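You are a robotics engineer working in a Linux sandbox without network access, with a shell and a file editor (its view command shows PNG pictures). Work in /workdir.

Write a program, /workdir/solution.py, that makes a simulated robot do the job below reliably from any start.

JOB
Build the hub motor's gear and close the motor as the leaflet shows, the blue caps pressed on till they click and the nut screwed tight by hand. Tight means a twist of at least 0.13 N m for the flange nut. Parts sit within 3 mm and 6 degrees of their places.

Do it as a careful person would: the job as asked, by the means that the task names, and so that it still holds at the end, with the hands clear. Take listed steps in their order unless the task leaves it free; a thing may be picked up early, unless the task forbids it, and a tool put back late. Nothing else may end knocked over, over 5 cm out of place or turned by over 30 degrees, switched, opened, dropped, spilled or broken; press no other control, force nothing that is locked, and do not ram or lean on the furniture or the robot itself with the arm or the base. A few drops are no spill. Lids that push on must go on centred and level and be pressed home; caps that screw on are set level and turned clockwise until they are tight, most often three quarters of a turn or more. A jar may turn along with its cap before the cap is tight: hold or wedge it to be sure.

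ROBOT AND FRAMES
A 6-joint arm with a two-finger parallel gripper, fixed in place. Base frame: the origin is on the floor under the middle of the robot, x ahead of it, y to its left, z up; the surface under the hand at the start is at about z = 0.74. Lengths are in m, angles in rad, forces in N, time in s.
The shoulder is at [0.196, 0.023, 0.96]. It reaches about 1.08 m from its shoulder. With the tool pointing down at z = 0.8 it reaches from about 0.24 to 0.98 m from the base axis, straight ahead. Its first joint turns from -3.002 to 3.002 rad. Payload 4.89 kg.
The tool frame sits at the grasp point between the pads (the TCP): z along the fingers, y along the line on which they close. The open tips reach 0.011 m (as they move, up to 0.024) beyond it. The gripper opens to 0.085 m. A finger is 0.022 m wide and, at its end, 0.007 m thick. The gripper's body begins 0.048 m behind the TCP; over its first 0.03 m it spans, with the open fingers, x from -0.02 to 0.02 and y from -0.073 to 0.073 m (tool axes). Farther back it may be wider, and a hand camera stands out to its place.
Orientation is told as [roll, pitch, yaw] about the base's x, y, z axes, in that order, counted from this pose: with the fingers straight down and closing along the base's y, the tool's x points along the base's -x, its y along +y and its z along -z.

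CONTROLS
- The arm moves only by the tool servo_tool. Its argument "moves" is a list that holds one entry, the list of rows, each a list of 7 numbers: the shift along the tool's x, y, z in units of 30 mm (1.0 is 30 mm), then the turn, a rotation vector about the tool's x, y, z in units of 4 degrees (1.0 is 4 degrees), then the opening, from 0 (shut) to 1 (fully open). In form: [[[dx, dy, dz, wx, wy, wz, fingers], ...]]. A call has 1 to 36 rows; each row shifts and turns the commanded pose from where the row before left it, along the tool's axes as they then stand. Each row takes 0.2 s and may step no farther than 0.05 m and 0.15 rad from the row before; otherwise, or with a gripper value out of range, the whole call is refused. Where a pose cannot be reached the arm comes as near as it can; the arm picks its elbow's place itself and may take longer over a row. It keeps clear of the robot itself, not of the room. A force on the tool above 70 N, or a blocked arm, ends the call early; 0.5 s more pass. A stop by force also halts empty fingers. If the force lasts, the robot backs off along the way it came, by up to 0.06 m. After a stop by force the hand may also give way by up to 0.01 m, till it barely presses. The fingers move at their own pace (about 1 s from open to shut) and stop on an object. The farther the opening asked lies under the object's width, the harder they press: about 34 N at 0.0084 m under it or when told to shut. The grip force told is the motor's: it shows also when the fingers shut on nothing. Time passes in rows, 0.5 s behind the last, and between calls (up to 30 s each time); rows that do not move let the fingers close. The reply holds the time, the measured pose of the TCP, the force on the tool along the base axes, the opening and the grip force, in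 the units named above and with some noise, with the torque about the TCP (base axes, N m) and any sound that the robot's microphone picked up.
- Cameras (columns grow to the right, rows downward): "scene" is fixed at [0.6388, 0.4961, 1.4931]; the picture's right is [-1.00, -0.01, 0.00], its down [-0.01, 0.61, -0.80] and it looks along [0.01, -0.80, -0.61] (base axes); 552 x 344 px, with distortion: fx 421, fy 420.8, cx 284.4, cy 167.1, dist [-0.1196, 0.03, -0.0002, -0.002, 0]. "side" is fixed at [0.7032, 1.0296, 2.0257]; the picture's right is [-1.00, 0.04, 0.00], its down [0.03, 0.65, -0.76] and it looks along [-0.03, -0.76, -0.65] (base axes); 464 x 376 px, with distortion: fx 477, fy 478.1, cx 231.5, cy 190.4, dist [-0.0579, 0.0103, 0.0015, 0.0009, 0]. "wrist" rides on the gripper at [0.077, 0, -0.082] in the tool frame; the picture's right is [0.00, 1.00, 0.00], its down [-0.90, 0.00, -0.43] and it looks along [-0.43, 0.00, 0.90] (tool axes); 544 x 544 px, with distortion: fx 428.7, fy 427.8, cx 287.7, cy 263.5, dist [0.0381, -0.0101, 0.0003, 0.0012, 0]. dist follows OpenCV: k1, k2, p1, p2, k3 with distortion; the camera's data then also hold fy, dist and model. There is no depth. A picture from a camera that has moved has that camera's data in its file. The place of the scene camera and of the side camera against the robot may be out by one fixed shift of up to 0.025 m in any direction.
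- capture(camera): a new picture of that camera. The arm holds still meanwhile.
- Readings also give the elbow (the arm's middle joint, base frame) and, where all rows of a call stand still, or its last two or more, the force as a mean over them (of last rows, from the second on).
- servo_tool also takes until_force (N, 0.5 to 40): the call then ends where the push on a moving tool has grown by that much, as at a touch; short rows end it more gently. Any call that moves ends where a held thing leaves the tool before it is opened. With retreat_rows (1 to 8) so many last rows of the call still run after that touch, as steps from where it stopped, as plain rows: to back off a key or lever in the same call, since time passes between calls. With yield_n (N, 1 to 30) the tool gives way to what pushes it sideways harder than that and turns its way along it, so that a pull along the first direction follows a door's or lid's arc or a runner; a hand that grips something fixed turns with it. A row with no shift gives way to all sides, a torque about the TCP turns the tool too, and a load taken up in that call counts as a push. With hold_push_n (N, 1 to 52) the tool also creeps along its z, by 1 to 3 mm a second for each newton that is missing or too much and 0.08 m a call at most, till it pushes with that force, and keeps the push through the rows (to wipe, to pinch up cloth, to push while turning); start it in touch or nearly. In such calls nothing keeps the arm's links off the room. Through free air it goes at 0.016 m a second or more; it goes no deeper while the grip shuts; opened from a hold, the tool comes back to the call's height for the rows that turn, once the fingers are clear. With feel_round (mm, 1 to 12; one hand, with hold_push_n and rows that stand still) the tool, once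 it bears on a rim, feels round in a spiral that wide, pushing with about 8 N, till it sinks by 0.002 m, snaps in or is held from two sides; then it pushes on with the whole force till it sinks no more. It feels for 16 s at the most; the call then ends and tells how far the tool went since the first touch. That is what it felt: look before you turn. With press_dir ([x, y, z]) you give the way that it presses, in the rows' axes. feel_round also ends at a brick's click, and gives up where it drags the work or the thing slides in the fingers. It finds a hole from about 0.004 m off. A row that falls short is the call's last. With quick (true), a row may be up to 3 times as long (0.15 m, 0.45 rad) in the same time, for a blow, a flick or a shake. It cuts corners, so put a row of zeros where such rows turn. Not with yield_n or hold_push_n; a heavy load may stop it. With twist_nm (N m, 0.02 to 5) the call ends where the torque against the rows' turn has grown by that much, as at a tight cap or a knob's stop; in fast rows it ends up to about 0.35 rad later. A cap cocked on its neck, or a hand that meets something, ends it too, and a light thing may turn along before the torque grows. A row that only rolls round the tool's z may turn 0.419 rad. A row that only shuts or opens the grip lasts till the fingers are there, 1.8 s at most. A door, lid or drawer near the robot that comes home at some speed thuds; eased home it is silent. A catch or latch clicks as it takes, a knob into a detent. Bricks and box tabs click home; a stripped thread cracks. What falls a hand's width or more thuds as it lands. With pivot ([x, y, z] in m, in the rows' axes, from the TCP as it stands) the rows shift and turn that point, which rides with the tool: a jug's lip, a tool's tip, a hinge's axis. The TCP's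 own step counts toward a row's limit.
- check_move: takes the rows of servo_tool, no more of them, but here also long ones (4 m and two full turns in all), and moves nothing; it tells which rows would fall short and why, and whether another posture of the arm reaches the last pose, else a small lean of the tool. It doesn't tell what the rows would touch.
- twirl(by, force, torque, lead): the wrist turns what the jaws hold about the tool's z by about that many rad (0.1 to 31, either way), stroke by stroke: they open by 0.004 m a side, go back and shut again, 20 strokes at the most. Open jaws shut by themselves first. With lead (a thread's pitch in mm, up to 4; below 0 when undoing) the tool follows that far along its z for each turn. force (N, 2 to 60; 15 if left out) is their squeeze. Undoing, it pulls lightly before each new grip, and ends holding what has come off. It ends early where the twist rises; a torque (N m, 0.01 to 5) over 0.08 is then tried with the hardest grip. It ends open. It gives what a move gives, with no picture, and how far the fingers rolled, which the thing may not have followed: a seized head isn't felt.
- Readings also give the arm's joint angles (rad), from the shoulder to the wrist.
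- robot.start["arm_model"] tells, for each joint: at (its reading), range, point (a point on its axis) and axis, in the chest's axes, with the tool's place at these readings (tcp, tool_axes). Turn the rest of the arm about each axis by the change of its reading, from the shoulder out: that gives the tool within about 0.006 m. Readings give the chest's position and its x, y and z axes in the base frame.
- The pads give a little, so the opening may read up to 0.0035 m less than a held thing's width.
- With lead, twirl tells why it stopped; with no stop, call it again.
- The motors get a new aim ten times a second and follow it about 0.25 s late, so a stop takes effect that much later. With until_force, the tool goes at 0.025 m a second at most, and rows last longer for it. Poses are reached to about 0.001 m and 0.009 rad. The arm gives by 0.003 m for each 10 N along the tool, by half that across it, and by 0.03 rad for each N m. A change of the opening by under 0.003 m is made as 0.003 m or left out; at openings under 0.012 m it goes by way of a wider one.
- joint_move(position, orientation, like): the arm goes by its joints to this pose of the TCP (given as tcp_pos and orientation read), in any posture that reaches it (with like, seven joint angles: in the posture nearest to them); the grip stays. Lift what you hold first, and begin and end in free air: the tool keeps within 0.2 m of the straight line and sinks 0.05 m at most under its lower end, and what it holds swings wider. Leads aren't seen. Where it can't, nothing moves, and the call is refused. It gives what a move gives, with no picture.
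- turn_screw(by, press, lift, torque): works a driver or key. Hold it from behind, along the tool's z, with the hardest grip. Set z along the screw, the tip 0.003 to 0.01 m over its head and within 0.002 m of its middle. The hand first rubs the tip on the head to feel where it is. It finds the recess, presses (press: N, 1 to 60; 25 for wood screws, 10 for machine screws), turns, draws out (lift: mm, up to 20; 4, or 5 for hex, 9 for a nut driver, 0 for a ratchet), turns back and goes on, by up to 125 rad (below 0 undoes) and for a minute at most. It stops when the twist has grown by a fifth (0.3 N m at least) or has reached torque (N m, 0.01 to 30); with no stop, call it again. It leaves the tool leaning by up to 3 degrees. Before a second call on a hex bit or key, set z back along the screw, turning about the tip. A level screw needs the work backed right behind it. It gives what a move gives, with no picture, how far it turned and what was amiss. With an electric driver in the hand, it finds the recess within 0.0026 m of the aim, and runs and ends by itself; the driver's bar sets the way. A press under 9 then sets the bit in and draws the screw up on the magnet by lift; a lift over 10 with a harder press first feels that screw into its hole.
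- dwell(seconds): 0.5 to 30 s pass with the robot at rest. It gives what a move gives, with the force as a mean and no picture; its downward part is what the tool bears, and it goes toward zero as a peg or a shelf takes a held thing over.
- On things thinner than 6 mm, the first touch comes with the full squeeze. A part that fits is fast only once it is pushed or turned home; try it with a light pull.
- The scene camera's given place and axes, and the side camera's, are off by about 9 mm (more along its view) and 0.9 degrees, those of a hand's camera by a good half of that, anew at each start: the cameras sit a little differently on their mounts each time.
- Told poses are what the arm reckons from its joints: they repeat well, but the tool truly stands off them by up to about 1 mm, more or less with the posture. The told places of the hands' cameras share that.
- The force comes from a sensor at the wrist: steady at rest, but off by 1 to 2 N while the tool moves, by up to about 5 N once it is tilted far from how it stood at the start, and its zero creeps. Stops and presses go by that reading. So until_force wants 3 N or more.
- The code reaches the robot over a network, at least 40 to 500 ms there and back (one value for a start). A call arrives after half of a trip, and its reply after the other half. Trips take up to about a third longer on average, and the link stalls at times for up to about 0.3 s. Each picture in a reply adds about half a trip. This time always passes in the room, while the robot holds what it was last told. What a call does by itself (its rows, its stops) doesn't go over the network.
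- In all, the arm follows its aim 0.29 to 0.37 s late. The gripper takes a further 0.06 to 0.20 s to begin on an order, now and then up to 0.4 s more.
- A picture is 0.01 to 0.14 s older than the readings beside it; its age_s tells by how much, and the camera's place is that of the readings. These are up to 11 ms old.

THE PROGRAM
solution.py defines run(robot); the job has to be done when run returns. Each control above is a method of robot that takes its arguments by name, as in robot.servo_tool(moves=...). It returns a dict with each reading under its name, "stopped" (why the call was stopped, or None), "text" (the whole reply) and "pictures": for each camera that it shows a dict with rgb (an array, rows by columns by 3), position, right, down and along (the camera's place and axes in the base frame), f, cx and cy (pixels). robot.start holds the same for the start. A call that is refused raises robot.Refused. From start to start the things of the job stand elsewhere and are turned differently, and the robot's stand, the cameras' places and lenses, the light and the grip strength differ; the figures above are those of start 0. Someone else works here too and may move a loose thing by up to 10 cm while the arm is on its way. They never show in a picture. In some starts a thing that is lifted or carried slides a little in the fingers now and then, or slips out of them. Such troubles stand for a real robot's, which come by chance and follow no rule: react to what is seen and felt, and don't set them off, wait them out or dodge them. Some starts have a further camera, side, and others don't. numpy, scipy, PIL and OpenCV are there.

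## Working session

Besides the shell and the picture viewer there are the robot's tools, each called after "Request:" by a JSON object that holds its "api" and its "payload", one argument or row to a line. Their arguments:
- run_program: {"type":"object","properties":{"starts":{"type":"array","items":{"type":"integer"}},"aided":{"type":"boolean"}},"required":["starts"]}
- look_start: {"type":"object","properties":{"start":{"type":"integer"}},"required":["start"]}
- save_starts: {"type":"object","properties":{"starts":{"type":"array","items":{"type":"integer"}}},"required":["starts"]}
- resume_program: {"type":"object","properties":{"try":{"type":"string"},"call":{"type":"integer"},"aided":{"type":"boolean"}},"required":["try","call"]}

Start 0 reads:
clock: 0.0
tcp_pos: [0.2907, -0.5613, 1.08]
orientation: [0.0, 0.0, 0.002]
contact_force: [0.0, 0.0, 0.0]
ft_torque: [0.0, 0.0, 0.0]
gripper_width: 0.0851
grip_force: 0.0
joint angles: [-1.403, 0.244, 0.0, 1.456, 1.7, 1.571, -1.405]
elbow: [0.0841, -0.1001, 1.3722]
chest position: [0.0001, -0.0001, 0.9602]
chest axes: [[1.0, 0.0004, 0.0], [-0.0004, 1.0, 0.0], [0.0, 0.0, 1.0]]
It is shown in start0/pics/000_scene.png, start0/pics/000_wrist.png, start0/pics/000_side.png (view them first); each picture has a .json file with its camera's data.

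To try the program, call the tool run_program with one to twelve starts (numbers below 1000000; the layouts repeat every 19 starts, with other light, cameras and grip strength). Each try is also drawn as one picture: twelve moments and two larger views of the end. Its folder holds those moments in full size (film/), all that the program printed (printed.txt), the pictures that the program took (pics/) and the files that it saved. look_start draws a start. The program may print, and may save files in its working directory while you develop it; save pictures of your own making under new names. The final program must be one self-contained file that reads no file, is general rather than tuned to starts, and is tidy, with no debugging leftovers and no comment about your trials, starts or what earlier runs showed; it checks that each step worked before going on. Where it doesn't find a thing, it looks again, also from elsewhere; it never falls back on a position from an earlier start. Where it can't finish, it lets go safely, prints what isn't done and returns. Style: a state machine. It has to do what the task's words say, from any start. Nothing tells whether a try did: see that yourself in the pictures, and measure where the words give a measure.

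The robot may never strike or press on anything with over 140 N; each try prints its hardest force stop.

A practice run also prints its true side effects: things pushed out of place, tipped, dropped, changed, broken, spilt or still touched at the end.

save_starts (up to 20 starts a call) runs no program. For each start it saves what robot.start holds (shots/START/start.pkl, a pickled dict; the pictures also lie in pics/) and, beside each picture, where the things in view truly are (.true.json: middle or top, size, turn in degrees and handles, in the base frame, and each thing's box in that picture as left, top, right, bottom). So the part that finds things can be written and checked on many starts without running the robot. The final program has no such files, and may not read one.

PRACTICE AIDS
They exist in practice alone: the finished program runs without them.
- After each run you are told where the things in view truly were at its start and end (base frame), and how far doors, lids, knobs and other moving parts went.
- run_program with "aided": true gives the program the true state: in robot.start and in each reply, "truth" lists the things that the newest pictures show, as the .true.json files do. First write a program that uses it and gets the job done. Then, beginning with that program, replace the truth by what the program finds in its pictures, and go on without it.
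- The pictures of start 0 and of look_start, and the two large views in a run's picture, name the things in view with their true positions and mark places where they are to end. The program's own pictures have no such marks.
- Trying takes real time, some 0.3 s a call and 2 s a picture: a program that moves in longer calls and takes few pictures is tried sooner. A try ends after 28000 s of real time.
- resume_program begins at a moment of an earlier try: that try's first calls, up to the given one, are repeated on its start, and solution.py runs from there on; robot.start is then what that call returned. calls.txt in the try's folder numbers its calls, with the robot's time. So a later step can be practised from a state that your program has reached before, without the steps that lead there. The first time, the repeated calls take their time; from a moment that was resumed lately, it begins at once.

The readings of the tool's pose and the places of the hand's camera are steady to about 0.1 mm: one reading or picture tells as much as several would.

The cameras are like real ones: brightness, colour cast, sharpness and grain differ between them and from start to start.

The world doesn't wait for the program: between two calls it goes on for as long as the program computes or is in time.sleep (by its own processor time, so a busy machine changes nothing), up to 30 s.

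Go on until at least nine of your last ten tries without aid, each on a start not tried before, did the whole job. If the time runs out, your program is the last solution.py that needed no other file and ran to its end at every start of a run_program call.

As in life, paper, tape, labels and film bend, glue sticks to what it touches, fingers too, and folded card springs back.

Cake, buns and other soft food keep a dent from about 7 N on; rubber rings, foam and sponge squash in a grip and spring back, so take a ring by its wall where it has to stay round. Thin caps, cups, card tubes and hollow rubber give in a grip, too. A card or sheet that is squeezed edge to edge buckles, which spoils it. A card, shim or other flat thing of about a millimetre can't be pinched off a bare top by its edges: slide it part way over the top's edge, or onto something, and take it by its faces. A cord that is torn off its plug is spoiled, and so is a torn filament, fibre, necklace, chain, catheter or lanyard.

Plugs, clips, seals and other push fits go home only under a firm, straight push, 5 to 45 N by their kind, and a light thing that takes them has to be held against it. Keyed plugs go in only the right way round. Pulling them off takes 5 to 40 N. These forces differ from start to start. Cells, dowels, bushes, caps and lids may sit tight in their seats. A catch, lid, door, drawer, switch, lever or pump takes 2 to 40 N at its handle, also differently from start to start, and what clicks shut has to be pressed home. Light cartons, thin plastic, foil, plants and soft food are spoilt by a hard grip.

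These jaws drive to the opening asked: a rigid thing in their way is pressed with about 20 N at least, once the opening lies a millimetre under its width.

```bash
cd /workdir; ls -laR . | head -50; cat start0/pics/*.json; nproc; free -g; python3 -c "import cv2, numpy, scipy; print(cv2.__version__, numpy.__version__, scipy.__version__)"
```

```text
.:
total 16
drwxr-xr-x  4 agent agent 4096 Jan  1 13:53 .
drwxr-xr-x 22 root  root  4096 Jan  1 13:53 ..
drwxr-xr-x  2 agent agent 4096 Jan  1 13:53 pics
drwxr-xr-x  3 agent agent 4096 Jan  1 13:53 start0

./pics:
total 8
drwxr-xr-x 2 agent agent 4096 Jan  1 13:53 .
drwxr-xr-x 4 agent agent 4096 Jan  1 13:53 ..

./start0:
total 12
drwxr-xr-x 3 agent agent 4096 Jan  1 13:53 .
drwxr-xr-x 4 agent agent 4096 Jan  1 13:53 ..
drwxr-xr-x 2 agent agent 4096 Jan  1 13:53 pics

./start0/pics:
total 1100
drwxr-xr-x 2 agent agent   4096 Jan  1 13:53 .
drwxr-xr-x 3 agent agent   4096 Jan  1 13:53 ..
-rw-r--r-- 1 agent agent    275 Jan  1  1970 000_scene.json
-rw-r--r-- 1 agent agent 349648 Jan  1  1970 000_scene.png
-rw-r--r-- 1 agent agent    276 Jan  1  1970 000_side.json
-rw-r--r-- 1 agent agent 308366 Jan  1  1970 000_side.png
-rw-r--r-- 1 agent agent    276 Jan  1  1970 000_wrist.json
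-rw-r--r-- 1 agent agent 438384 Jan  1  1970 000_wrist.png
{"position": [0.6388, 0.4961, 1.4931], "right": [-0.9999, -0.0113, 0.0], "down": [-0.0068, 0.6059, -0.7955], "along": [0.009, -0.7955, -0.6059], "f": 421.0, "cx": 284.4, "cy": 167.1, "fy": 420.8, "dist": [-0.1196, 0.03, -0.0002, -0.002, 0], "model": "radial", "age_s": 0.139}{"position": [0.7032, 1.0296, 2.0257], "right": [-0.9991, 0.0426, 0.0], "down": [0.0278, 0.6513, -0.7583], "along": [-0.0323, -0.7576, -0.6519], "f": 477.0, "cx": 231.5, "cy": 190.4, "fy": 478.1, "dist": [-0.0579, 0.0103, 0.0015, 0.0009, 0], "model": "radial", "age_s": 0.132}{"position": [0.2145, -0.5615, 1.1607], "right": [-0.0007, 1.0, -0.0008], "down": [0.9027, 0.0009, 0.4303], "along": [0.4303, -0.0005, -0.9027], "f": 428.7, "cx": 287.7, "cy": 263.5, "fy": 427.8, "dist": [0.0381, -0.0101, 0.0003, 0.0012, 0], "model": "radial", "age_s": 0.117}2
               total        used        free      shared  buff/cache   available
Mem:               3           0           3           0           0           3
Swap:              0           0           0
4.12.0 2.3.5 1.16.1
```

View /workdir/start0/pics/000_scene.png

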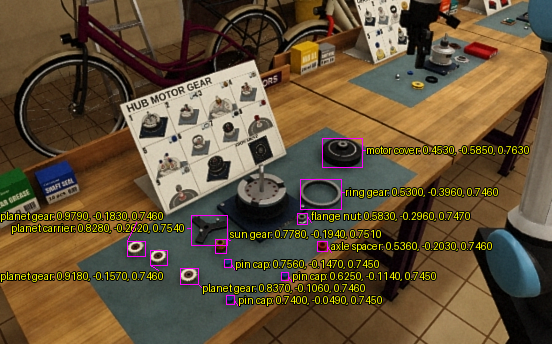

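View /workdir/start0/pics/000_wrist.png

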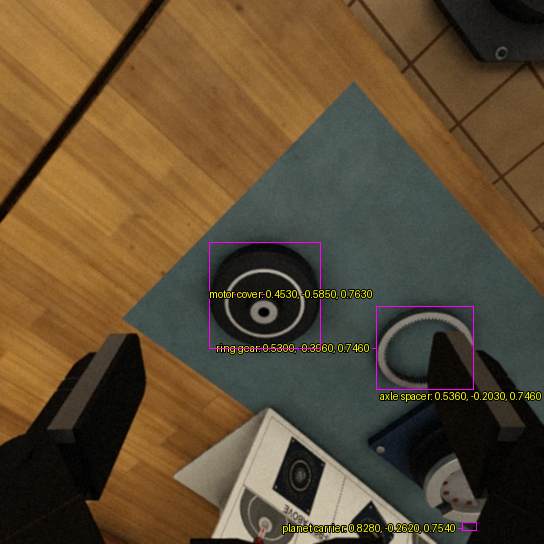

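View /workdir/start0/pics/000_side.png

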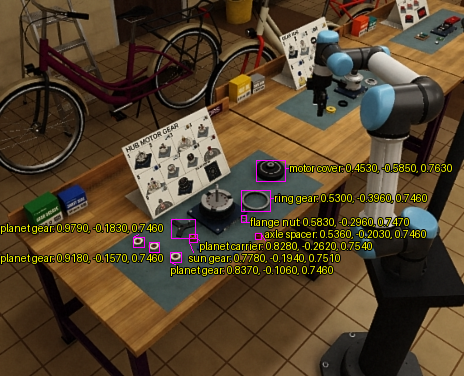

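Request:
{"api": "save_starts", "payload": {
  "starts": [0,1,2,3,4,5,6,7,8,9,10,11,12,13,14,15,16,17,18]
}}

```text
shots/0: start.pkl, pics/000_scene.true.json, pics/000_wrist.true.json, pics/000_side.true.json
shots/1: start.pkl, pics/000_scene.true.json, pics/000_wrist.true.json, pics/000_side.true.json
shots/2: start.pkl, pics/000_scene.true.json, pics/000_wrist.true.json, pics/000_side.true.json
shots/3: start.pkl, pics/000_scene.true.json, pics/000_wrist.true.json, pics/000_side.true.json
shots/4: start.pkl, pics/000_scene.true.json, pics/000_wrist.true.json, pics/000_side.true.json
shots/5: start.pkl, pics/000_scene.true.json, pics/000_wrist.true.json, pics/000_side.true.json
shots/6: start.pkl, pics/000_scene.true.json, pics/000_wrist.true.json, pics/000_side.true.json
shots/7: start.pkl, pics/000_scene.true.json, pics/000_wrist.true.json, pics/000_side.true.json
shots/8: start.pkl, pics/000_scene.true.json, pics/000_wrist.true.json, pics/000_side.true.json
shots/9: start.pkl, pics/000_scene.true.json, pics/000_wrist.true.json, pics/000_side.true.json
shots/10: start.pkl, pics/000_scene.true.json, pics/000_wrist.true.json, pics/000_side.true.json
shots/11: start.pkl, pics/000_scene.true.json, pics/000_wrist.true.json, pics/000_side.true.json
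shots/12: start.pkl, pics/000_scene.true.json, pics/000_wrist.true.json, pics/000_side.true.json
shots/13: start.pkl, pics/000_scene.true.json, pics/000_wrist.true.json, pics/000_side.true.json
shots/14: start.pkl, pics/000_scene.true.json, pics/000_wrist.true.json, pics/000_side.true.json
shots/15: start.pkl, pics/000_scene.true.json, pics/000_wrist.true.json, pics/000_side.true.json
shots/16: start.pkl, pics/000_scene.true.json, pics/000_wrist.true.json, pics/000_side.true.json
shots/17: start.pkl, pics/000_scene.true.json, pics/000_wrist.true.json, pics/000_side.true.json
shots/18: start.pkl, pics/000_scene.true.json, pics/000_wrist.true.json, pics/000_side.true.json
```

```bash
cd /workdir; ls shots/0 shots/0/pics; cat shots/0/pics/000_scene.true.json; echo; python3 -c "
import pickle
d=pickle.load(open('shots/0/start.pkl','rb'))
for k,v in d.items():
    if k=='pictures':
        for c,p in v.items():
            print(c,{a:(b if a!='rgb' else b.shape) for a,b in p.items()})
    else: print(k,':',v)
"
```

```text
shots/0:
pics
start.pkl

shots/0/pics:
000_scene.json
000_scene.png
000_scene.true.json
000_side.json
000_side.png
000_side.true.json
000_wrist.json
000_wrist.png
000_wrist.true.json
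{"time_s": 0.0, "things": [{"name": "planet carrier", "centre": [0.828, -0.262, 0.754], "size": [0.097, 0.084, 0.029], "yaw": -133.0, "tilt": 0, "foot_top_z": [0.74, 0.769], "box": [191, 215, 227, 245]}, {"name": "sun gear", "centre": [0.778, -0.194, 0.751], "size": [0.024, 0.024, 0.022], "yaw": -133.0, "tilt": 0, "foot_top_z": [0.74, 0.762], "box": [215, 239, 226, 253]}, {"name": "planet gear", "centre": [0.918, -0.157, 0.746], "size": [0.034, 0.034, 0.012], "yaw": -8.0, "tilt": 0, "foot_top_z": [0.74, 0.752], "box": [150, 250, 167, 265]}, {"name": "planet gear", "centre": [0.837, -0.106, 0.746], "size": [0.034, 0.034, 0.012], "yaw": 93.0, "tilt": 0, "foot_top_z": [0.74, 0.752], "box": [180, 268, 198, 284]}, {"name": "planet gear", "centre": [0.979, -0.183, 0.746], "size": [0.034, 0.034, 0.012], "yaw": -134.0, "tilt": 0, "foot_top_z": [0.74, 0.752], "box": [127, 241, 145, 256]}, {"name": "ring gear", "centre": [0.53, -0.396, 0.746], "size": [0.112, 0.112, 0.013], "yaw": -105.0, "tilt": 0, "foot_top_z": [0.74, 0.753], "box": [300, 179, 341, 209]}, {"name": "motor cover", "centre": [0.453, -0.585, 0.763], "size": [0.122, 0.122, 0.045], "yaw": 96.0, "tilt": 0, "foot_top_z": [0.74, 0.785], "box": [322, 138, 362, 167]}, {"name": "axle spacer", "centre": [0.536, -0.203, 0.746], "size": [0.022, 0.022, 0.012], "yaw": -176.0, "tilt": 0, "foot_top_z": [0.74, 0.752], "box": [317, 241, 327, 251]}, {"name": "pin cap", "centre": [0.74, -0.049, 0.745], "size": [0.015, 0.015, 0.01], "yaw": 153.0, "tilt": 0, "foot_top_z": [0.74, 0.751], "box": [226, 295, 234, 304]}, {"name": "pin cap", "centre": [0.625, -0.114, 0.745], "size": [0.015, 0.015, 0.01], "yaw": -104.0, "tilt": 0, "foot_top_z": [0.74, 0.751], "box": [281, 272, 288, 280]}, {"name": "pin cap", "centre": [0.756, -0.147, 0.745], "size":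 [0.015, 0.015, 0.01], "yaw": 61.0, "tilt": 0, "foot_top_z": [0.74, 0.751], "box": [224, 259, 231, 267]}, {"name": "flange nut", "centre": [0.583, -0.296, 0.747], "size": [0.024, 0.024, 0.014], "yaw": -107.0, "tilt": 0, "foot_top_z": [0.74, 0.754], "box": [297, 213, 307, 224]}]}
stopped : None
text : clock: 0.0
tcp_pos: [0.2907, -0.5613, 1.08]
orientation: [0.0, 0.0, 0.002]
contact_force: [0.0, 0.0, 0.0]
ft_torque: [0.0, 0.0, 0.0]
gripper_width: 0.0851
grip_force: 0.0
joint angles: [-1.403, 0.244, 0.0, 1.456, 1.7, 1.571, -1.405]
elbow: [0.0841, -0.1001, 1.3722]
chest position: [0.0001, -0.0001, 0.9602]
chest axes: [[1.0, 0.0004, 0.0], [-0.0004, 1.0, 0.0], [0.0, 0.0, 1.0]]
clock : 0.0
tcp_pos : [0.2907, -0.5613, 1.08]
orientation : [0.0, 0.0, 0.002]
contact_force : [0.0, 0.0, 0.0]
ft_torque : [0.0, 0.0, 0.0]
gripper_width : 0.0851
grip_force : 0.0
joint angles : [-1.403, 0.244, 0.0, 1.456, 1.7, 1.571, -1.405]
elbow : [0.0841, -0.1001, 1.3722]
chest position : [0.0001, -0.0001, 0.9602]
chest axes : [[1.0, 0.0004, 0.0], [-0.0004, 1.0, 0.0], [0.0, 0.0, 1.0]]
scene {'position': array([0.6388, 0.4961, 1.4931]), 'right': array([-0.9999, -0.0113,  0.    ]), 'down': array([-0.0068,  0.6059, -0.7955]), 'along': array([ 0.009 , -0.7955, -0.6059]), 'f': 421.0, 'cx': 284.4, 'cy': 167.1, 'fy': 420.8, 'dist': array([-0.1196,  0.03  , -0.0002, -0.002 ,  0.    ]), 'model': 'radial', 'age_s': 0.139, 'rgb': (344, 552, 3)}
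wrist {'position': array([ 0.2145, -0.5615,  1.1607]), 'right': array([-7.e-04,  1.e+00, -8.e-04]), 'down': array([9.027e-01, 9.000e-04, 4.303e-01]), 'along': array([ 4.303e-01, -5.000e-04, -9.027e-01]), 'f': 428.7, 'cx': 287.7, 'cy': 263.5, 'fy': 427.8, 'dist': array([ 0.0381, -0.0101,  0.0003,  0.0012,  0.    ]), 'model': 'radial', 'age_s': 0.117, 'rgb': (544, 544, 3)}
side {'position': array([0.7032, 1.0296, 2.0257]), 'right': array([-0.9991,  0.0426,  0.    ]), 'down': array([ 0.0278,  0.6513, -0.7583]), 'along': array([-0.0323, -0.7576, -0.6519]), 'f': 477.0, 'cx': 231.5, 'cy': 190.4, 'fy': 478.1, 'dist': array([-0.0579,  0.0103,  0.0015,  0.0009,  0.    ]), 'model': 'radial', 'age_s': 0.132, 'rgb': (376, 464, 3)}
arm_model : {'at': [-1.40359, 0.24487, 0.0, 1.45491, 1.7003, 1.57115, -1.40412], 'range': [[-2.96706, 2.96706], [-1.65806, 1.95477], [0.0, 0.0], [0.03491, 2.86234], [-1.15192, 4.76475], [-2.96706, 2.96706], [-3.05433, 3.05433]], 'point': [[0.06, 0.0, 0.0], [0.1961, 0.023, 0.0], [0.1961, 0.023, 0.0], [0.0841, -0.1005, 0.4123], [0.1488, -0.4838, 0.3619], [0.274, -0.4626, 0.3619], [0.2906, -0.5613, 0.2619]], 'axis': [[0.0, 0.0, 1.0], [0.9861, 0.1664, 0.0], [0.0, 0.0, 0.0], [0.9861, 0.1664, 0.0], [-0.9861, -0.1664, 0.0], [-0.1664, 0.9861, -0.0005], [-0.0002, -0.0005, -1.0]], 'slides': [False, False, False, False, False, False, False], 'tcp': [0.2906, -0.5614, 0.1199], 'tool_axes': [[-1.0, -0.0006, 0.0002], [-0.0006, 1.0, -0.0005], [-0.0002, -0.0005, -1.0]]}
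```

```bash
cd /workdir; mkdir -p v; python3 -c "
import pickle,cv2,numpy as np
ims=[]
for s in range(19):
    d=pickle.load(open(f'shots/{s}/start.pkl','rb'))
    print(s,d['tcp_pos'],d['orientation'],{c:(p['rgb'].shape,np.round(p['position'],2).tolist(),round(p['f'])) for c,p in d['pictures'].items()})
    im=d['pictures']['scene']['rgb'][:,:,::-1]
    c=np.zeros((420,640,3),np.uint8); h,w=im.shape[:2]; c[:min(h,420),:min(w,640)]=im[:420,:640]
    cv2.putText(c,str(s),(5,25),0,0.9,(0,255,255),2)
    ims.append(c)
ims.append(ims[0]*0);ims.append(ims[0]*0)
cv2.imwrite('v/a.png',np.vstack([np.hstack(ims[i:i+3]) for i in range(0,9,3)]))
cv2.imwrite('v/b.png',np.vstack([np.hstack(ims[i:i+3]) for i in range(9,21,3)]))
"
```

```text
0 [0.2907, -0.5613, 1.08] [0.0, 0.0, 0.002] {'scene': ((344, 552, 3), [0.64, 0.5, 1.49], 421), 'wrist': ((544, 544, 3), [0.21, -0.56, 1.16], 429), 'side': ((376, 464, 3), [0.7, 1.03, 2.03], 477)}
1 [0.2192, -0.4123, 1.1544] [0.0, 0.002, -0.002] {'scene': ((344, 552, 3), [0.65, 0.51, 1.94], 411), 'wrist': ((544, 544, 3), [0.14, -0.41, 1.24], 429), 'side': ((376, 464, 3), [0.79, -0.73, 1.67], 387)}
2 [0.2587, -0.3929, 1.166] [0.0, 0.0, 0.002] {'scene': ((344, 552, 3), [0.64, 0.28, 1.67], 298), 'wrist': ((544, 544, 3), [0.18, -0.39, 1.25], 429), 'side': ((376, 464, 3), [0.96, -0.21, 1.69], 382)}
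3 [0.5601, 0.0308, 1.119] [0.0, 0.0, 0.0] {'scene': ((344, 552, 3), [-0.19, -0.61, 1.82], 428), 'wrist': ((544, 544, 3), [0.48, 0.03, 1.2], 429), 'side': ((376, 464, 3), [0.81, 0.51, 1.59], 400)}
4 [0.277, -0.3328, 1.1583] [0.0, 0.0, 0.002] {'scene': ((344, 552, 3), [0.65, 0.31, 1.65], 336), 'wrist': ((544, 544, 3), [0.2, -0.33, 1.24], 429), 'side': ((376, 464, 3), [1.02, -0.68, 1.65], 402)}
5 [0.3171, -0.5595, 1.0772] [0.0, 0.002, 0.0] {'scene': ((344, 552, 3), [0.73, 0.55, 1.49], 360), 'wrist': ((544, 544, 3), [0.24, -0.56, 1.16], 429), 'side': ((376, 464, 3), [0.94, 1.19, 1.84], 477)}
6 [0.5446, 0.133, 1.1244] [0.0, 0.0, 0.0] {'scene': ((344, 552, 3), [-0.51, -0.34, 1.64], 428), 'wrist': ((544, 544, 3), [0.47, 0.13, 1.2], 429), 'side': ((376, 464, 3), [0.72, 0.41, 1.59], 363)}
7 [0.5491, 0.1103, 1.142] [0.0, 0.0, 0.001] {'scene': ((344, 552, 3), [0.03, -0.52, 1.54], 320), 'wrist': ((544, 544, 3), [0.47, 0.11, 1.22], 429), 'side': ((376, 464, 3), [0.94, 0.45, 1.54], 375)}
8 [0.415, -0.2355, 1.0897] [0.0, 0.0, 0.002] {'scene': ((344, 552, 3), [0.63, 0.42, 1.57], 352), 'wrist': ((544, 544, 3), [0.34, -0.24, 1.17], 429), 'side': ((376, 464, 3), [0.63, 0.99, 2.06], 477)}
9 [0.4911, -0.2706, 1.1663] [-0.002, -0.002, 0.0] {'scene': ((344, 552, 3), [0.79, 0.45, 1.61], 353), 'wrist': ((544, 544, 3), [0.41, -0.27, 1.25], 429), 'side': ((376, 464, 3), [-0.4, -0.45, 1.69], 477)}
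10 [0.5102, -0.2076, 1.1756] [0.0, 0.0, 0.002] {'scene': ((344, 552, 3), [0.83, 0.47, 1.47], 351), 'wrist': ((544, 544, 3), [0.43, -0.21, 1.26], 429), 'side': ((376, 464, 3), [-0.16, -0.64, 1.47], 366)}
11 [0.4882, -0.2191, 1.1356] [-0.003, 0.002, 0.004] {'scene': ((344, 552, 3), [0.83, 0.25, 1.72], 383), 'wrist': ((544, 544, 3), [0.41, -0.22, 1.22], 429), 'side': ((376, 464, 3), [-0.19, -0.43, 1.56], 366)}
12 [0.5861, 0.0992, 1.1288] [0.0, -0.002, 0.0] {'scene': ((344, 552, 3), [0.61, 0.53, 1.41], 403), 'wrist': ((544, 544, 3), [0.51, 0.1, 1.21], 429), 'side': ((376, 464, 3), [-0.07, -0.5, 1.62], 336)}
13 [0.4387, 0.2349, 1.1137] [0.0, -0.002, 0.0] {'scene': ((344, 552, 3), [-0.03, -0.37, 1.62], 353), 'wrist': ((544, 544, 3), [0.36, 0.23, 1.19], 429), 'side': ((376, 464, 3), [0.64, 0.44, 1.58], 412)}
14 [0.5306, -0.22, 1.1797] [-0.002, 0.0, 0.0] {'scene': ((344, 552, 3), [0.6, 0.69, 1.39], 347), 'wrist': ((544, 544, 3), [0.45, -0.22, 1.26], 429), 'side': ((376, 464, 3), [-0.23, -0.37, 1.39], 374)}
15 [0.4336, -0.2381, 1.1258] [0.0, -0.002, 0.0] {'scene': ((344, 552, 3), [0.53, 0.43, 1.66], 372), 'wrist': ((544, 544, 3), [0.36, -0.24, 1.21], 429), 'side': ((376, 464, 3), [-0.15, -0.38, 1.48], 394)}
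16 [0.6164, -0.136, 1.0777] [0.0, 0.0, 0.0] {'scene': ((344, 552, 3), [0.02, -0.44, 1.49], 352), 'wrist': ((544, 544, 3), [0.54, -0.14, 1.16], 429), 'side': ((376, 464, 3), [0.76, 0.46, 1.44], 362)}
17 [0.563, -0.1325, 1.1322] [0.0, 0.0, 0.0] {'scene': ((344, 552, 3), [0.88, 0.49, 1.59], 352), 'wrist': ((544, 544, 3), [0.49, -0.13, 1.21], 429), 'side': ((376, 464, 3), [1.15, 1.19, 1.83], 477)}
18 [0.5057, 0.0155, 1.1559] [0.002, 0.0, 0.002] {'scene': ((344, 552, 3), [0.68, 0.55, 1.43], 351), 'wrist': ((544, 544, 3), [0.43, 0.01, 1.24], 429), 'side': ((376, 464, 3), [-0.08, -0.4, 1.73], 418)}
```

View /workdir/v/a.png

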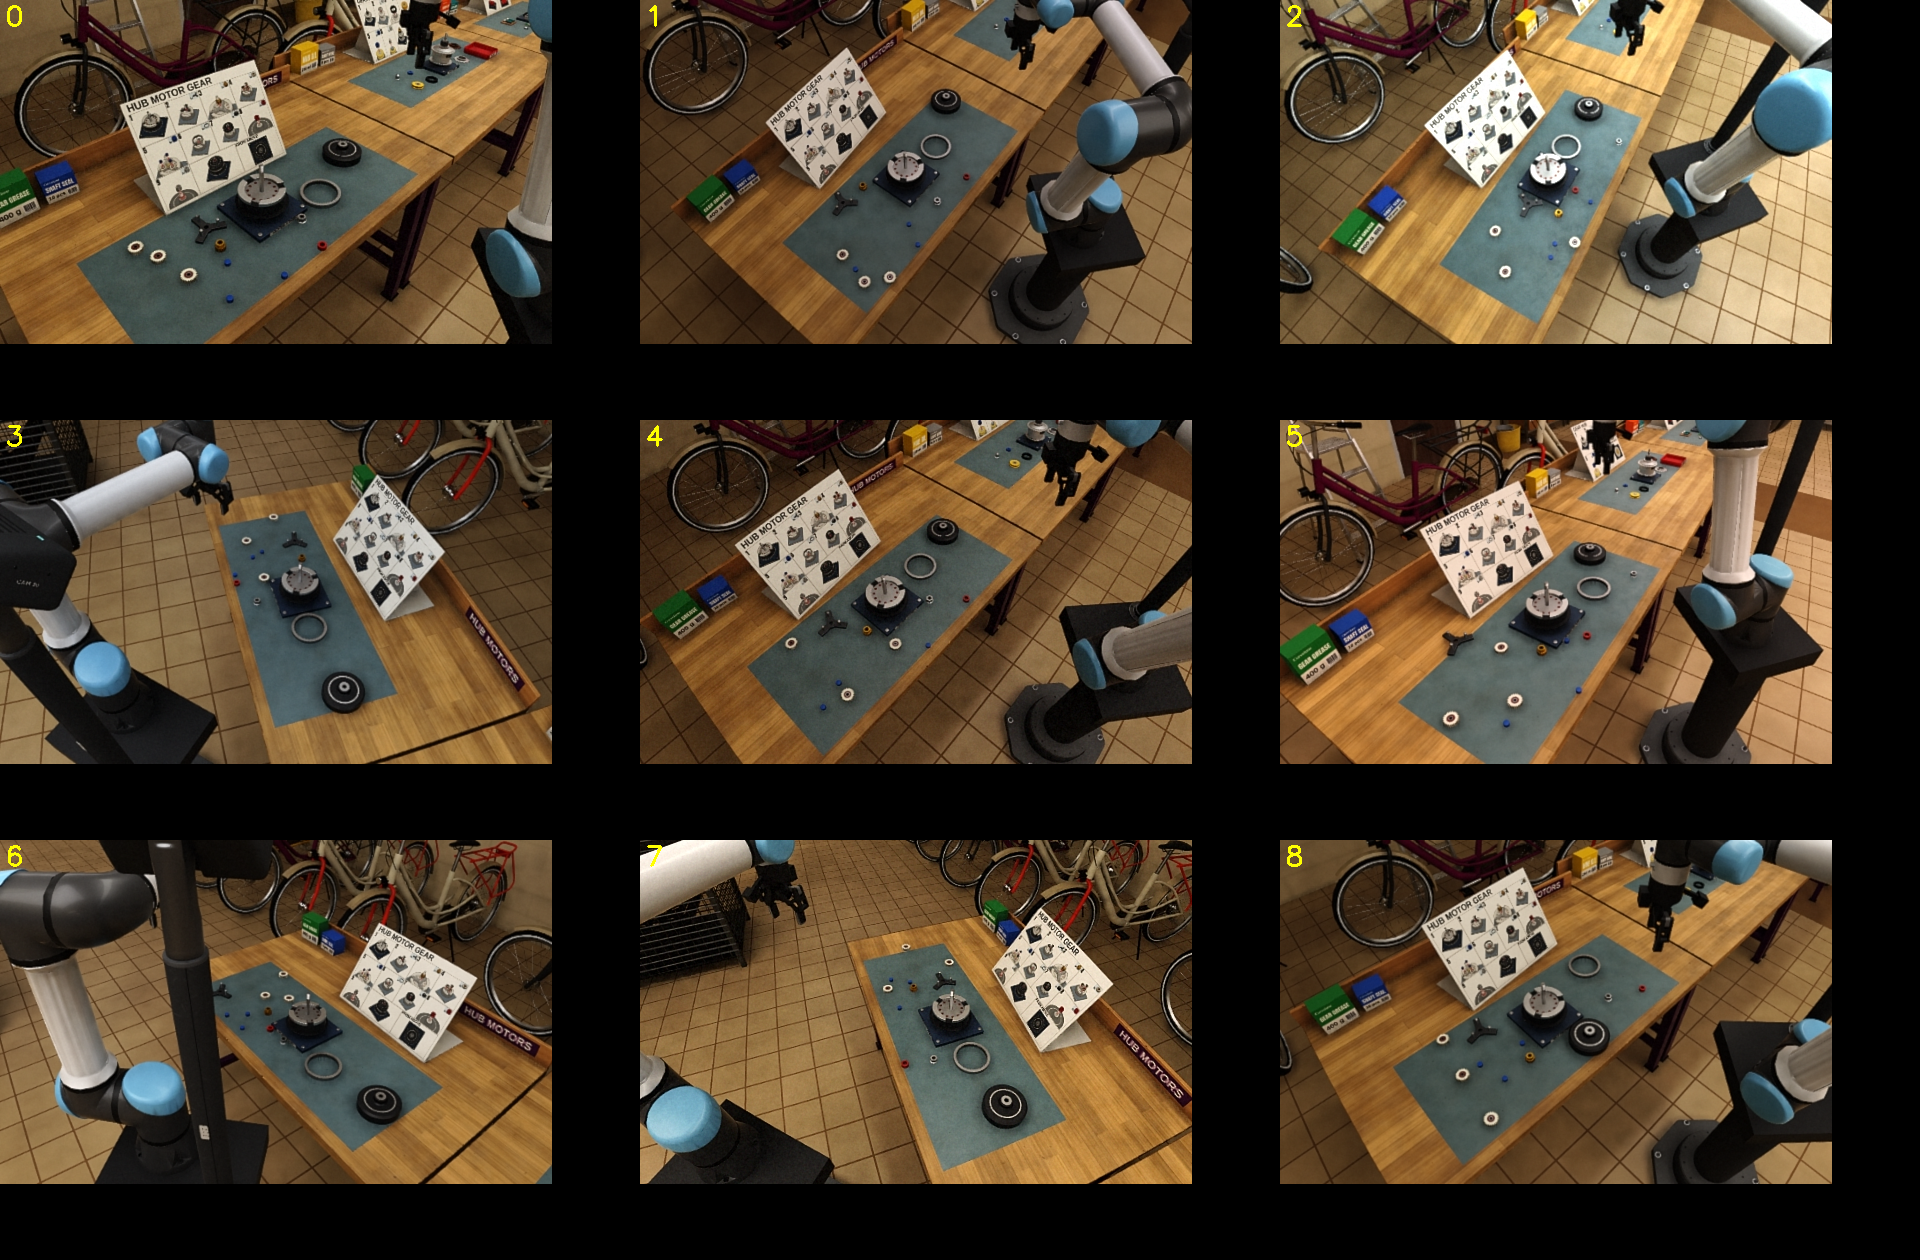

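View /workdir/v/b.png

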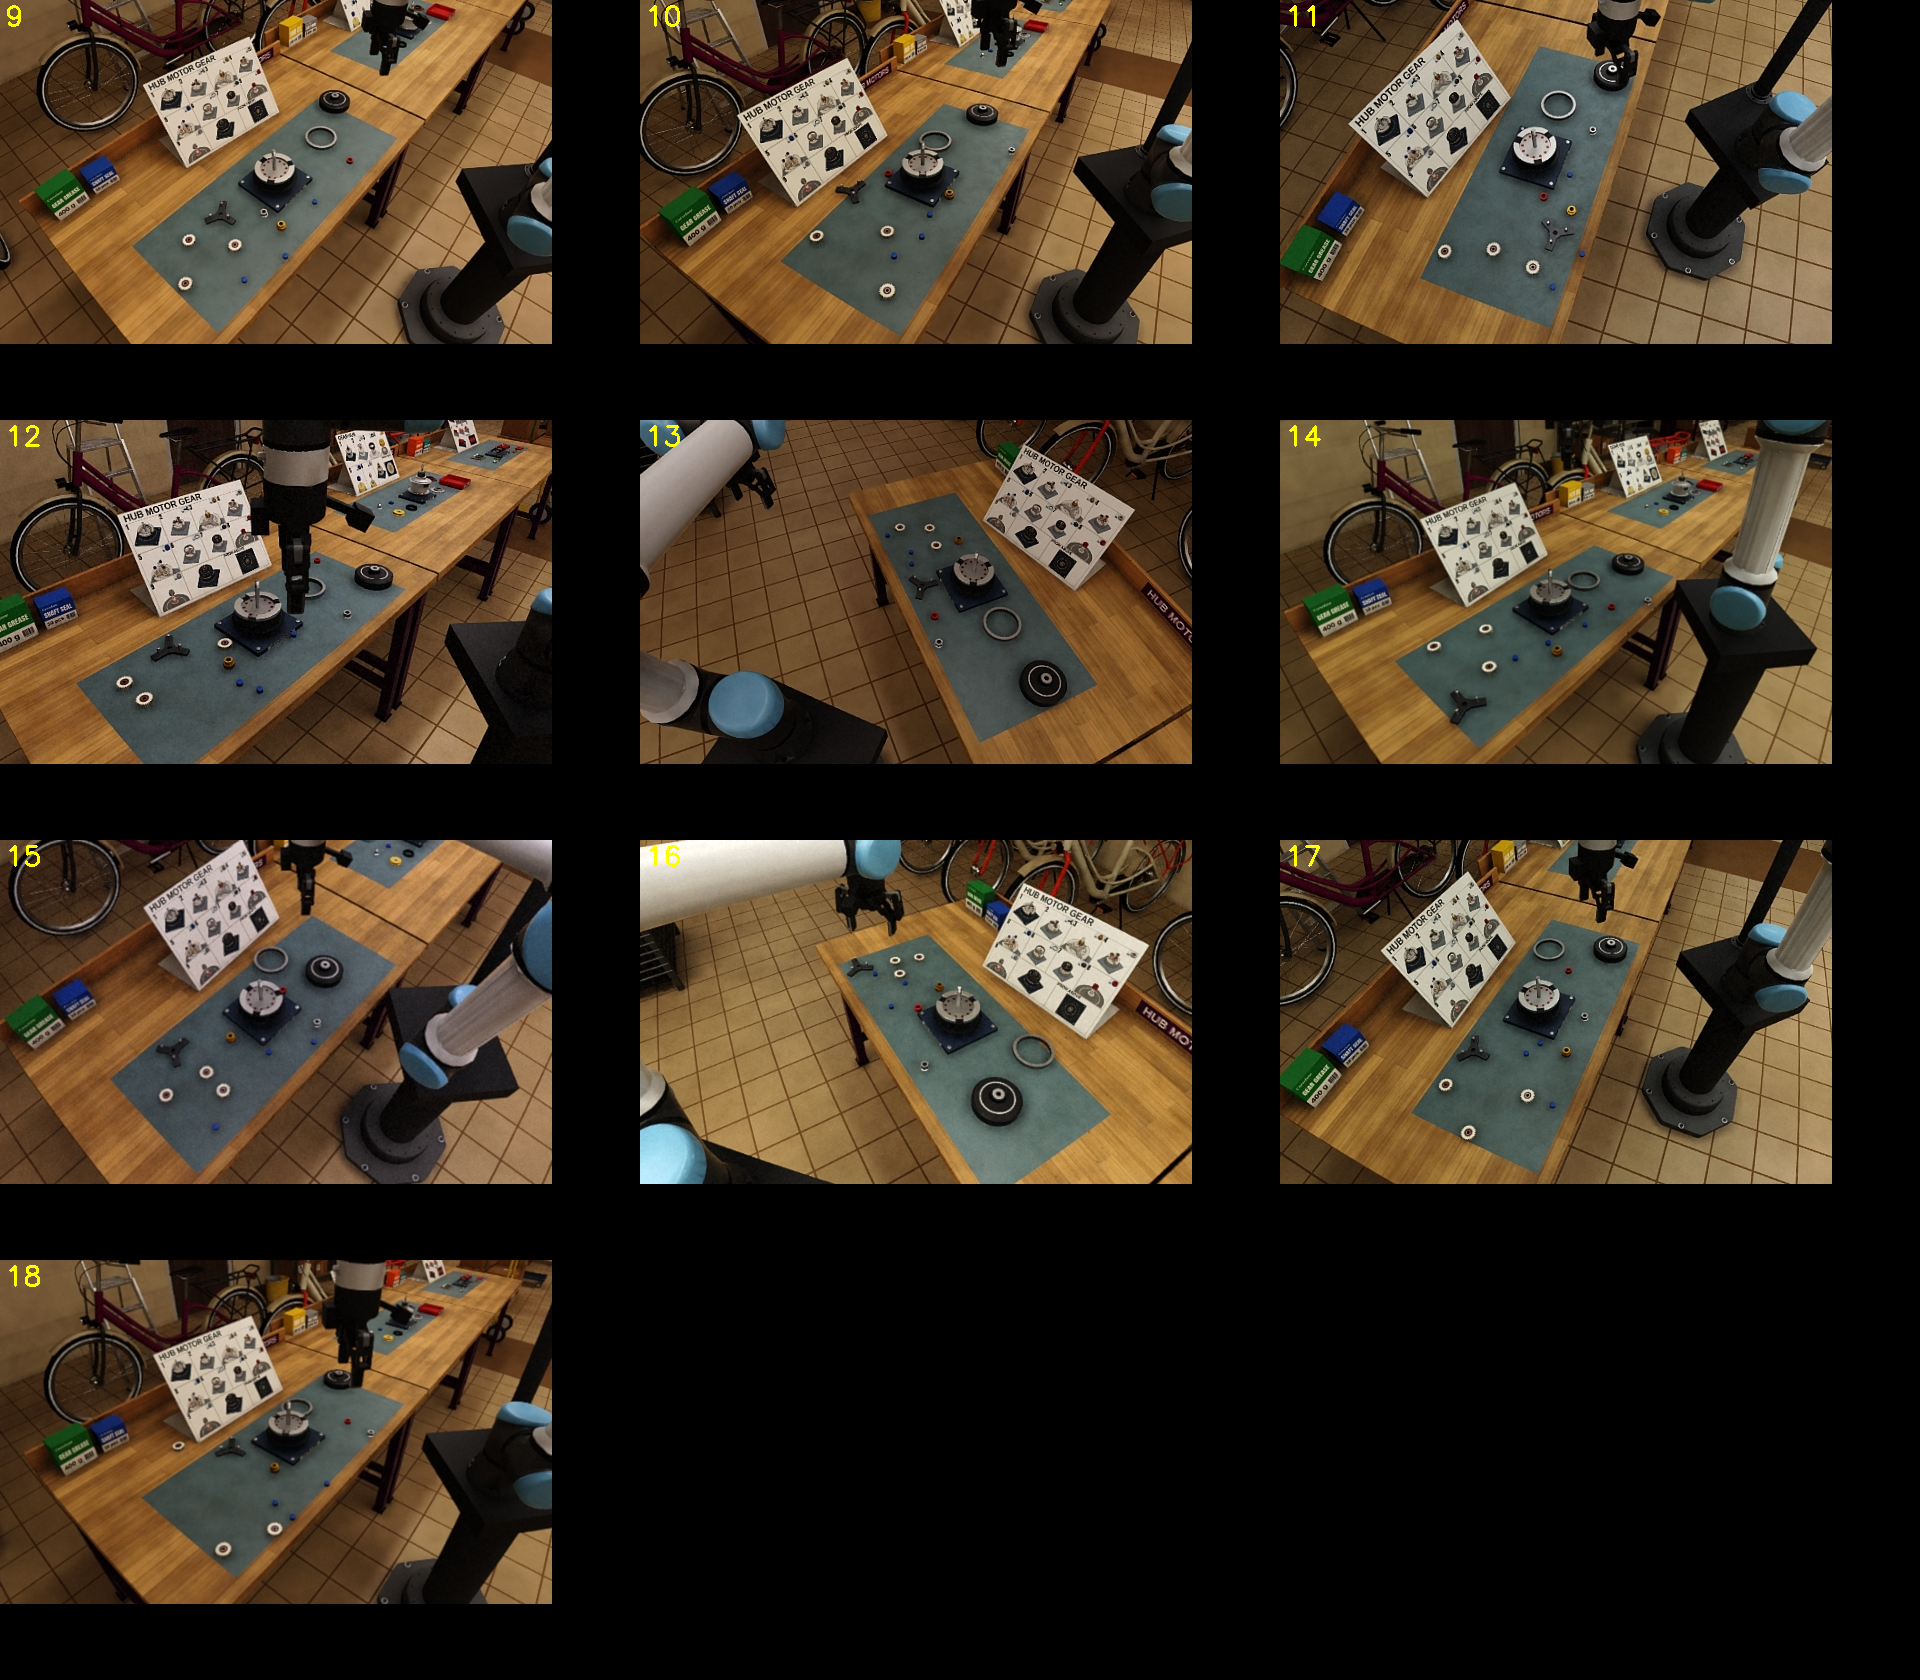

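```bash
cd /workdir; python3 -c "
import json,numpy as np
for s in range(19):
    seen={}
    for c in ['scene','side','wrist']:
        for t in json.load(open(f'shots/{s}/pics/000_{c}.true.json'))['things']:
            seen[(t['name'],tuple(t['centre']))]=t
    print(s,len(seen),' | '.join(f\"{k[0].split()[0][:4]}{k[0].split()[1][:2]} {k[1][0]:.3f},{k[1][1]:.3f},{t['foot_top_z'][0]}\" for k,t in sorted(seen.items())))
"
```

```text
0 12 axlesp 0.536,-0.203,0.74 | flannu 0.583,-0.296,0.74 | motoco 0.453,-0.585,0.74 | pinca 0.625,-0.114,0.74 | pinca 0.740,-0.049,0.74 | pinca 0.756,-0.147,0.74 | planca 0.828,-0.262,0.74 | plange 0.837,-0.106,0.74 | plange 0.918,-0.157,0.74 | plange 0.979,-0.183,0.74 | ringge 0.530,-0.396,0.74 | sunge 0.778,-0.194,0.74
1 12 axlesp 0.369,-0.272,0.74 | flannu 0.486,-0.188,0.74 | motoco 0.380,-0.643,0.74 | pinca 0.571,-0.037,0.74 | pinca 0.591,-0.112,0.74 | pinca 0.771,0.021,0.74 | planca 0.808,-0.215,0.74 | plange 0.668,0.061,0.74 | plange 0.746,0.066,0.74 | plange 0.809,-0.030,0.74 | ringge 0.456,-0.419,0.74 | sunge 0.732,-0.277,0.74
2 12 axlesp 0.469,-0.184,0.74 | flannu 0.236,-0.337,0.74 | motoco 0.292,-0.533,0.74 | pinca 0.433,-0.125,0.74 | pinca 0.594,-0.020,0.74 | pinca 0.619,0.019,0.74 | planca 0.646,-0.177,0.74 | plange 0.531,-0.004,0.74 | plange 0.766,0.022,0.74 | plange 0.770,-0.119,0.74 | ringge 0.442,-0.375,0.74 | sunge 0.552,-0.116,0.74
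3 12 axlesp 0.623,0.023,0.74 | flannu 0.585,-0.083,0.74 | motoco 0.411,-0.476,0.74 | pinca 0.654,0.051,0.74 | pinca 0.761,0.044,0.74 | pinca 0.803,0.029,0.74 | planca 0.906,-0.046,0.74 | plange 0.690,-0.048,0.74 | plange 0.823,0.111,0.74 | plange 0.998,0.093,0.74 | ringge 0.570,-0.286,0.74 | sunge 0.840,-0.119,0.74
4 12 axlesp 0.461,-0.298,0.74 | flannu 0.582,-0.304,0.74 | motoco 0.510,-0.609,0.74 | pinca 0.598,-0.138,0.74 | pinca 0.860,-0.035,0.74 | pinca 0.898,0.033,0.74 | planca 0.901,-0.239,0.74 | plange 0.696,-0.147,0.74 | plange 0.831,0.002,0.74 | plange 1.015,-0.166,0.74 | ringge 0.605,-0.446,0.74 | sunge 0.783,-0.196,0.74
5 12 axlesp 0.483,-0.133,0.74 | flannu 0.238,-0.376,0.74 | motoco 0.355,-0.526,0.74 | pinca 0.545,-0.129,0.74 | pinca 0.556,0.041,0.74 | pinca 0.744,0.091,0.74 | planca 0.846,-0.201,0.74 | plange 0.716,0.036,0.74 | plange 0.729,-0.143,0.74 | plange 0.871,0.052,0.74 | ringge 0.400,-0.333,0.74 | sunge 0.622,-0.106,0.74
6 12 axlesp 0.593,-0.142,0.74 | flannu 0.543,-0.195,0.74 | motoco 0.315,-0.494,0.74 | pinca 0.584,-0.050,0.74 | pinca 0.644,0.018,0.74 | pinca 0.660,-0.051,0.74 | planca 0.769,0.086,0.74 | plange 0.773,-0.179,0.74 | plange 0.777,-0.092,0.74 | plange 0.934,-0.134,0.74 | ringge 0.445,-0.330,0.74 | sunge 0.682,-0.119,0.74
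7 12 axlesp 0.502,-0.238,0.74 | flannu 0.555,-0.310,0.74 | motoco 0.489,-0.550,0.74 | pinca 0.705,-0.112,0.74 | pinca 0.826,-0.011,0.74 | pinca 0.844,-0.083,0.74 | planca 0.902,-0.205,0.74 | plange 0.773,-0.027,0.74 | plange 1.015,-0.176,0.74 | plange 1.038,0.034,0.74 | ringge 0.609,-0.413,0.74 | sunge 0.815,-0.113,0.74
8 12 axlesp 0.368,-0.388,0.74 | flannu 0.485,-0.345,0.74 | motoco 0.550,-0.181,0.74 | pinca 0.746,-0.157,0.74 | pinca 0.781,-0.038,0.74 | pinca 0.857,-0.080,0.74 | planca 0.881,-0.190,0.74 | plange 0.801,0.079,0.74 | plange 0.899,-0.043,0.74 | plange 0.983,-0.159,0.74 | ringge 0.561,-0.491,0.74 | sunge 0.718,-0.105,0.74
9 12 axlesp 0.500,-0.329,0.74 | flannu 0.798,-0.143,0.74 | motoco 0.498,-0.644,0.74 | pinca 0.642,-0.171,0.74 | pinca 0.745,0.003,0.74 | pinca 0.858,0.063,0.74 | planca 0.920,-0.143,0.74 | plange 0.883,-0.040,0.74 | plange 1.011,0.065,0.74 | plange 1.014,-0.066,0.74 | ringge 0.581,-0.448,0.74 | sunge 0.750,-0.092,0.74
10 12 axlesp 0.750,-0.347,0.74 | flannu 0.322,-0.355,0.74 | motoco 0.339,-0.587,0.74 | pinca 0.668,-0.151,0.74 | pinca 0.708,-0.083,0.74 | pinca 0.790,-0.042,0.74 | planca 0.863,-0.306,0.74 | plange 0.793,-0.119,0.74 | plange 0.824,0.052,0.74 | plange 0.978,-0.149,0.74 | ringge 0.560,-0.473,0.74 | sunge 0.593,-0.207,0.74
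11 12 axlesp 0.685,-0.168,0.74 | flannu 0.455,-0.306,0.74 | motoco 0.291,-0.475,0.74 | pinca 0.587,-0.199,0.74 | pinca 0.662,0.027,0.74 | pinca 0.769,0.071,0.74 | planca 0.708,-0.051,0.74 | plange 0.794,0.003,0.74 | plange 0.869,-0.086,0.74 | plange 0.989,-0.136,0.74 | ringge 0.508,-0.441,0.74 | sunge 0.633,-0.094,0.74
12 12 axlesp 0.455,-0.642,0.74 | flannu 0.404,-0.335,0.74 | motoco 0.287,-0.522,0.74 | pinca 0.559,-0.255,0.74 | pinca 0.646,-0.067,0.74 | pinca 0.692,-0.089,0.74 | planca 0.879,-0.203,0.74 | plange 0.735,-0.222,0.74 | plange 0.897,-0.042,0.74 | plange 0.954,-0.091,0.74 | ringge 0.505,-0.473,0.74 | sunge 0.720,-0.149,0.74
13 12 axlesp 0.524,-0.198,0.74 | flannu 0.445,-0.241,0.74 | motoco 0.433,-0.540,0.74 | pinca 0.687,-0.054,0.74 | pinca 0.736,-0.031,0.74 | pinca 0.778,0.077,0.74 | planca 0.608,-0.123,0.74 | plange 0.794,-0.101,0.74 | plange 0.828,0.050,0.74 | plange 0.866,-0.049,0.74 | ringge 0.574,-0.391,0.74 | sunge 0.845,-0.165,0.74
14 12 axlesp 0.389,-0.151,0.74 | flannu 0.265,-0.174,0.74 | motoco 0.282,-0.398,0.74 | pinca 0.482,-0.073,0.74 | pinca 0.592,-0.003,0.74 | pinca 0.680,0.049,0.74 | planca 0.794,0.201,0.74 | plange 0.745,0.082,0.74 | plange 0.770,-0.065,0.74 | plange 0.905,0.001,0.74 | ringge 0.459,-0.306,0.74 | sunge 0.569,0.036,0.74
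15 12 axlesp 0.477,-0.264,0.74 | flannu 0.385,-0.138,0.74 | motoco 0.339,-0.331,0.74 | pinca 0.400,-0.076,0.74 | pinca 0.529,-0.050,0.74 | pinca 0.671,0.154,0.74 | planca 0.792,-0.074,0.74 | plange 0.653,0.058,0.74 | plange 0.700,0.004,0.74 | plange 0.802,0.065,0.74 | ringge 0.509,-0.394,0.74 | sunge 0.636,-0.100,0.74
16 12 axlesp 0.711,-0.208,0.74 | flannu 0.513,-0.282,0.74 | motoco 0.453,-0.477,0.74 | pinca 0.698,-0.126,0.74 | pinca 0.811,-0.136,0.74 | pinca 0.830,-0.025,0.74 | planca 0.856,0.050,0.74 | plange 0.847,-0.106,0.74 | plange 0.910,-0.068,0.74 | plange 0.949,-0.144,0.74 | ringge 0.633,-0.556,0.74 | sunge 0.814,-0.249,0.74
17 12 axlesp 0.539,-0.316,0.74 | flannu 0.568,-0.113,0.74 | motoco 0.358,-0.358,0.74 | pinca 0.727,-0.072,0.74 | pinca 0.761,0.118,0.74 | pinca 0.775,-0.054,0.74 | planca 0.910,-0.126,0.74 | plange 0.812,0.072,0.74 | plange 0.979,0.114,0.74 | plange 1.007,-0.035,0.74 | ringge 0.563,-0.441,0.74 | sunge 0.669,-0.014,0.74
18 12 axlesp 0.367,-0.371,0.74 | flannu 0.309,-0.297,0.74 | motoco 0.337,-0.647,0.74 | pinca 0.496,-0.093,0.74 | pinca 0.604,0.011,0.74 | pinca 0.643,-0.040,0.74 | planca 0.769,-0.267,0.74 | plange 0.651,0.045,0.74 | plange 0.774,0.091,0.74 | plange 0.926,-0.296,0.74 | ringge 0.531,-0.469,0.74 | sunge 0.635,-0.165,0.74
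```

Request:
{"api": "look_start", "payload": {
  "start": 12
}}

```text
clock: 0.0
tcp_pos: [0.5861, 0.0992, 1.1288]
orientation: [0.0, -0.002, 0.0]
contact_force: [0.0, 0.0, 0.0]
ft_torque: [0.0, 0.0, 0.0]
gripper_width: 0.0852
grip_force: 0.0
joint angles: [-0.068, 0.061, 0.0, 1.545, 1.607, 1.571, -0.066]
elbow: [0.0861, 0.0049, 1.3841]
chest position: [0.0, 0.0, 0.96]
chest axes: [[1.0, 0.0004, 0.0], [-0.0004, 1.0, 0.0], [0.0, 0.0, 1.0]]
pictures: runs/002_start12/pics/000_scene.png, runs/002_start12/pics/000_wrist.png, runs/002_start12/pics/000_side.png
```

```bash
cd /workdir; cat > lib0.py <<'EOF'
import numpy as np, cv2, pickle, math
from scipy.spatial.transform import Rotation as Rot
R0=np.diag([-1.,1.,-1.])
def rpy2R(o): return Rot.from_euler('xyz',o).as_matrix()@R0
def R2rpy(R): return Rot.from_matrix(R@R0).as_euler('xyz')
def K_of(p): return np.array([[p['f'],0,p['cx']],[0,p.get('fy',p['f']),p['cy']],[0,0,1.]])
def axes(p): return np.array([p['right'],p['down'],p['along']],float)
def ray(p,uv):
    uv=np.asarray(uv,float).reshape(-1,1,2)
    n=cv2.undistortPoints(uv,K_of(p),np.asarray(p.get('dist',np.zeros(5)),float)).reshape(-1,2)
    return np.c_[n,np.ones(len(n))]@axes(p)
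def onplane(p,uv,z):
    r=ray(p,uv); o=np.asarray(p['position'])
    return o+r*((z-o[2])/r[:,2])[:,None]
def proj(p,X):
    X=np.asarray(X,float).reshape(-1,3)
    c=(X-np.asarray(p['position']))@axes(p).T
    return cv2.projectPoints(c,np.zeros(3),np.zeros(3),K_of(p),np.asarray(p['dist'],float))[0].reshape(-1,2)
class Arm:
    def __init__(s,robot):
        s.r=robot; s.last=robot.start; s.grip=min(1,robot.start['gripper_width']/0.085)
    @property
    def p(s): return np.array(s.last['tcp_pos'],float)
    @property
    def R(s): return rpy2R(s.last['orientation'])
    def rows(s,p,R,grip=None,step=0.04,astep=0.12):
        if grip is None: grip=s.grip
        p0,Ra=s.p,s.R
        rv=Rot.from_matrix(Ra.T@R).as_rotvec()
        n=max(1,int(math.ceil(max(np.linalg.norm(p-p0)/step,np.linalg.norm(rv)/astep))))
        out=[]
        for i in range(n):
            Ri=Ra@Rot.from_rotvec(rv*i/n).as_matrix()
            out.append(list(Ri.T@(p-p0)/n/0.03)+list(rv/n/np.radians(4))+[grip])
        return [[float(x) for x in r] for r in out]
    def go(s,p,R=None,grip=None,step=0.04,astep=0.12,**k):
        p=np.asarray(p,float)
        if R is None: R=s.R
        if grip is not None: s.grip=grip
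        rows=s.rows(p,R,None,step,astep)
        while rows:
            s.last=s.r.servo_tool(moves=[rows[:36]],**k); rows=rows[36:]
            if s.last['stopped']: print('stopped',s.last['stopped']); break
        return s.last
    def cam_to(s,target,dist,yaw,elev):
        """camera looks at target from dist, heading yaw, looking down by elev"""
        pitch=-(math.atan2(0.9027,0.4303)-elev)
        R=rpy2R([0,pitch,yaw])
        al=R@np.array([-0.4303,0,0.9027])
        c=np.asarray(target)-al*dist
        return c-R@np.array([0.077,0,-0.082]),R
EOF
python3 -c "
from lib0 import *
d=pickle.load(open('shots/0/start.pkl','rb'))
p=d['pictures']['scene']
print(onplane(p,[(167,215),(286,170),(262,212)],0.74))
print(onplane(p,[(262,190)],0.79))
p=d['pictures']['side']
print(onplane(p,[(139,215),(229,178)],0.74))
p=d['pictures']['wrist']
print(onplane(p,[(173,477),(368,443),(353,82),(123,318)],0.74))
"
python3 -c "
import cv2
im=cv2.imread('/workdir/shots/0/pics/000_scene.png')
cv2.imwrite('/workdir/v/a.png',cv2.resize(im[40:320,100:380],None,fx=4,fy=4,interpolation=cv2.INTER_CUBIC))"
```

```text
[[ 0.95154897 -0.28432918  0.74      ]
 [ 0.64514724 -0.47870495  0.74      ]
 [ 0.70586541 -0.29976499  0.74      ]]
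[[ 0.70577952 -0.32904819  0.79      ]]
[[ 1.00724947 -0.33305331  0.74      ]
 [ 0.64669961 -0.54586495  0.74      ]]
[[ 0.74867919 -0.72316631  0.74      ]
 [ 0.68287328 -0.45372512  0.74      ]
 [ 0.23388256 -0.5032526   0.74      ]
 [ 0.48489151 -0.7514507   0.74      ]]
```

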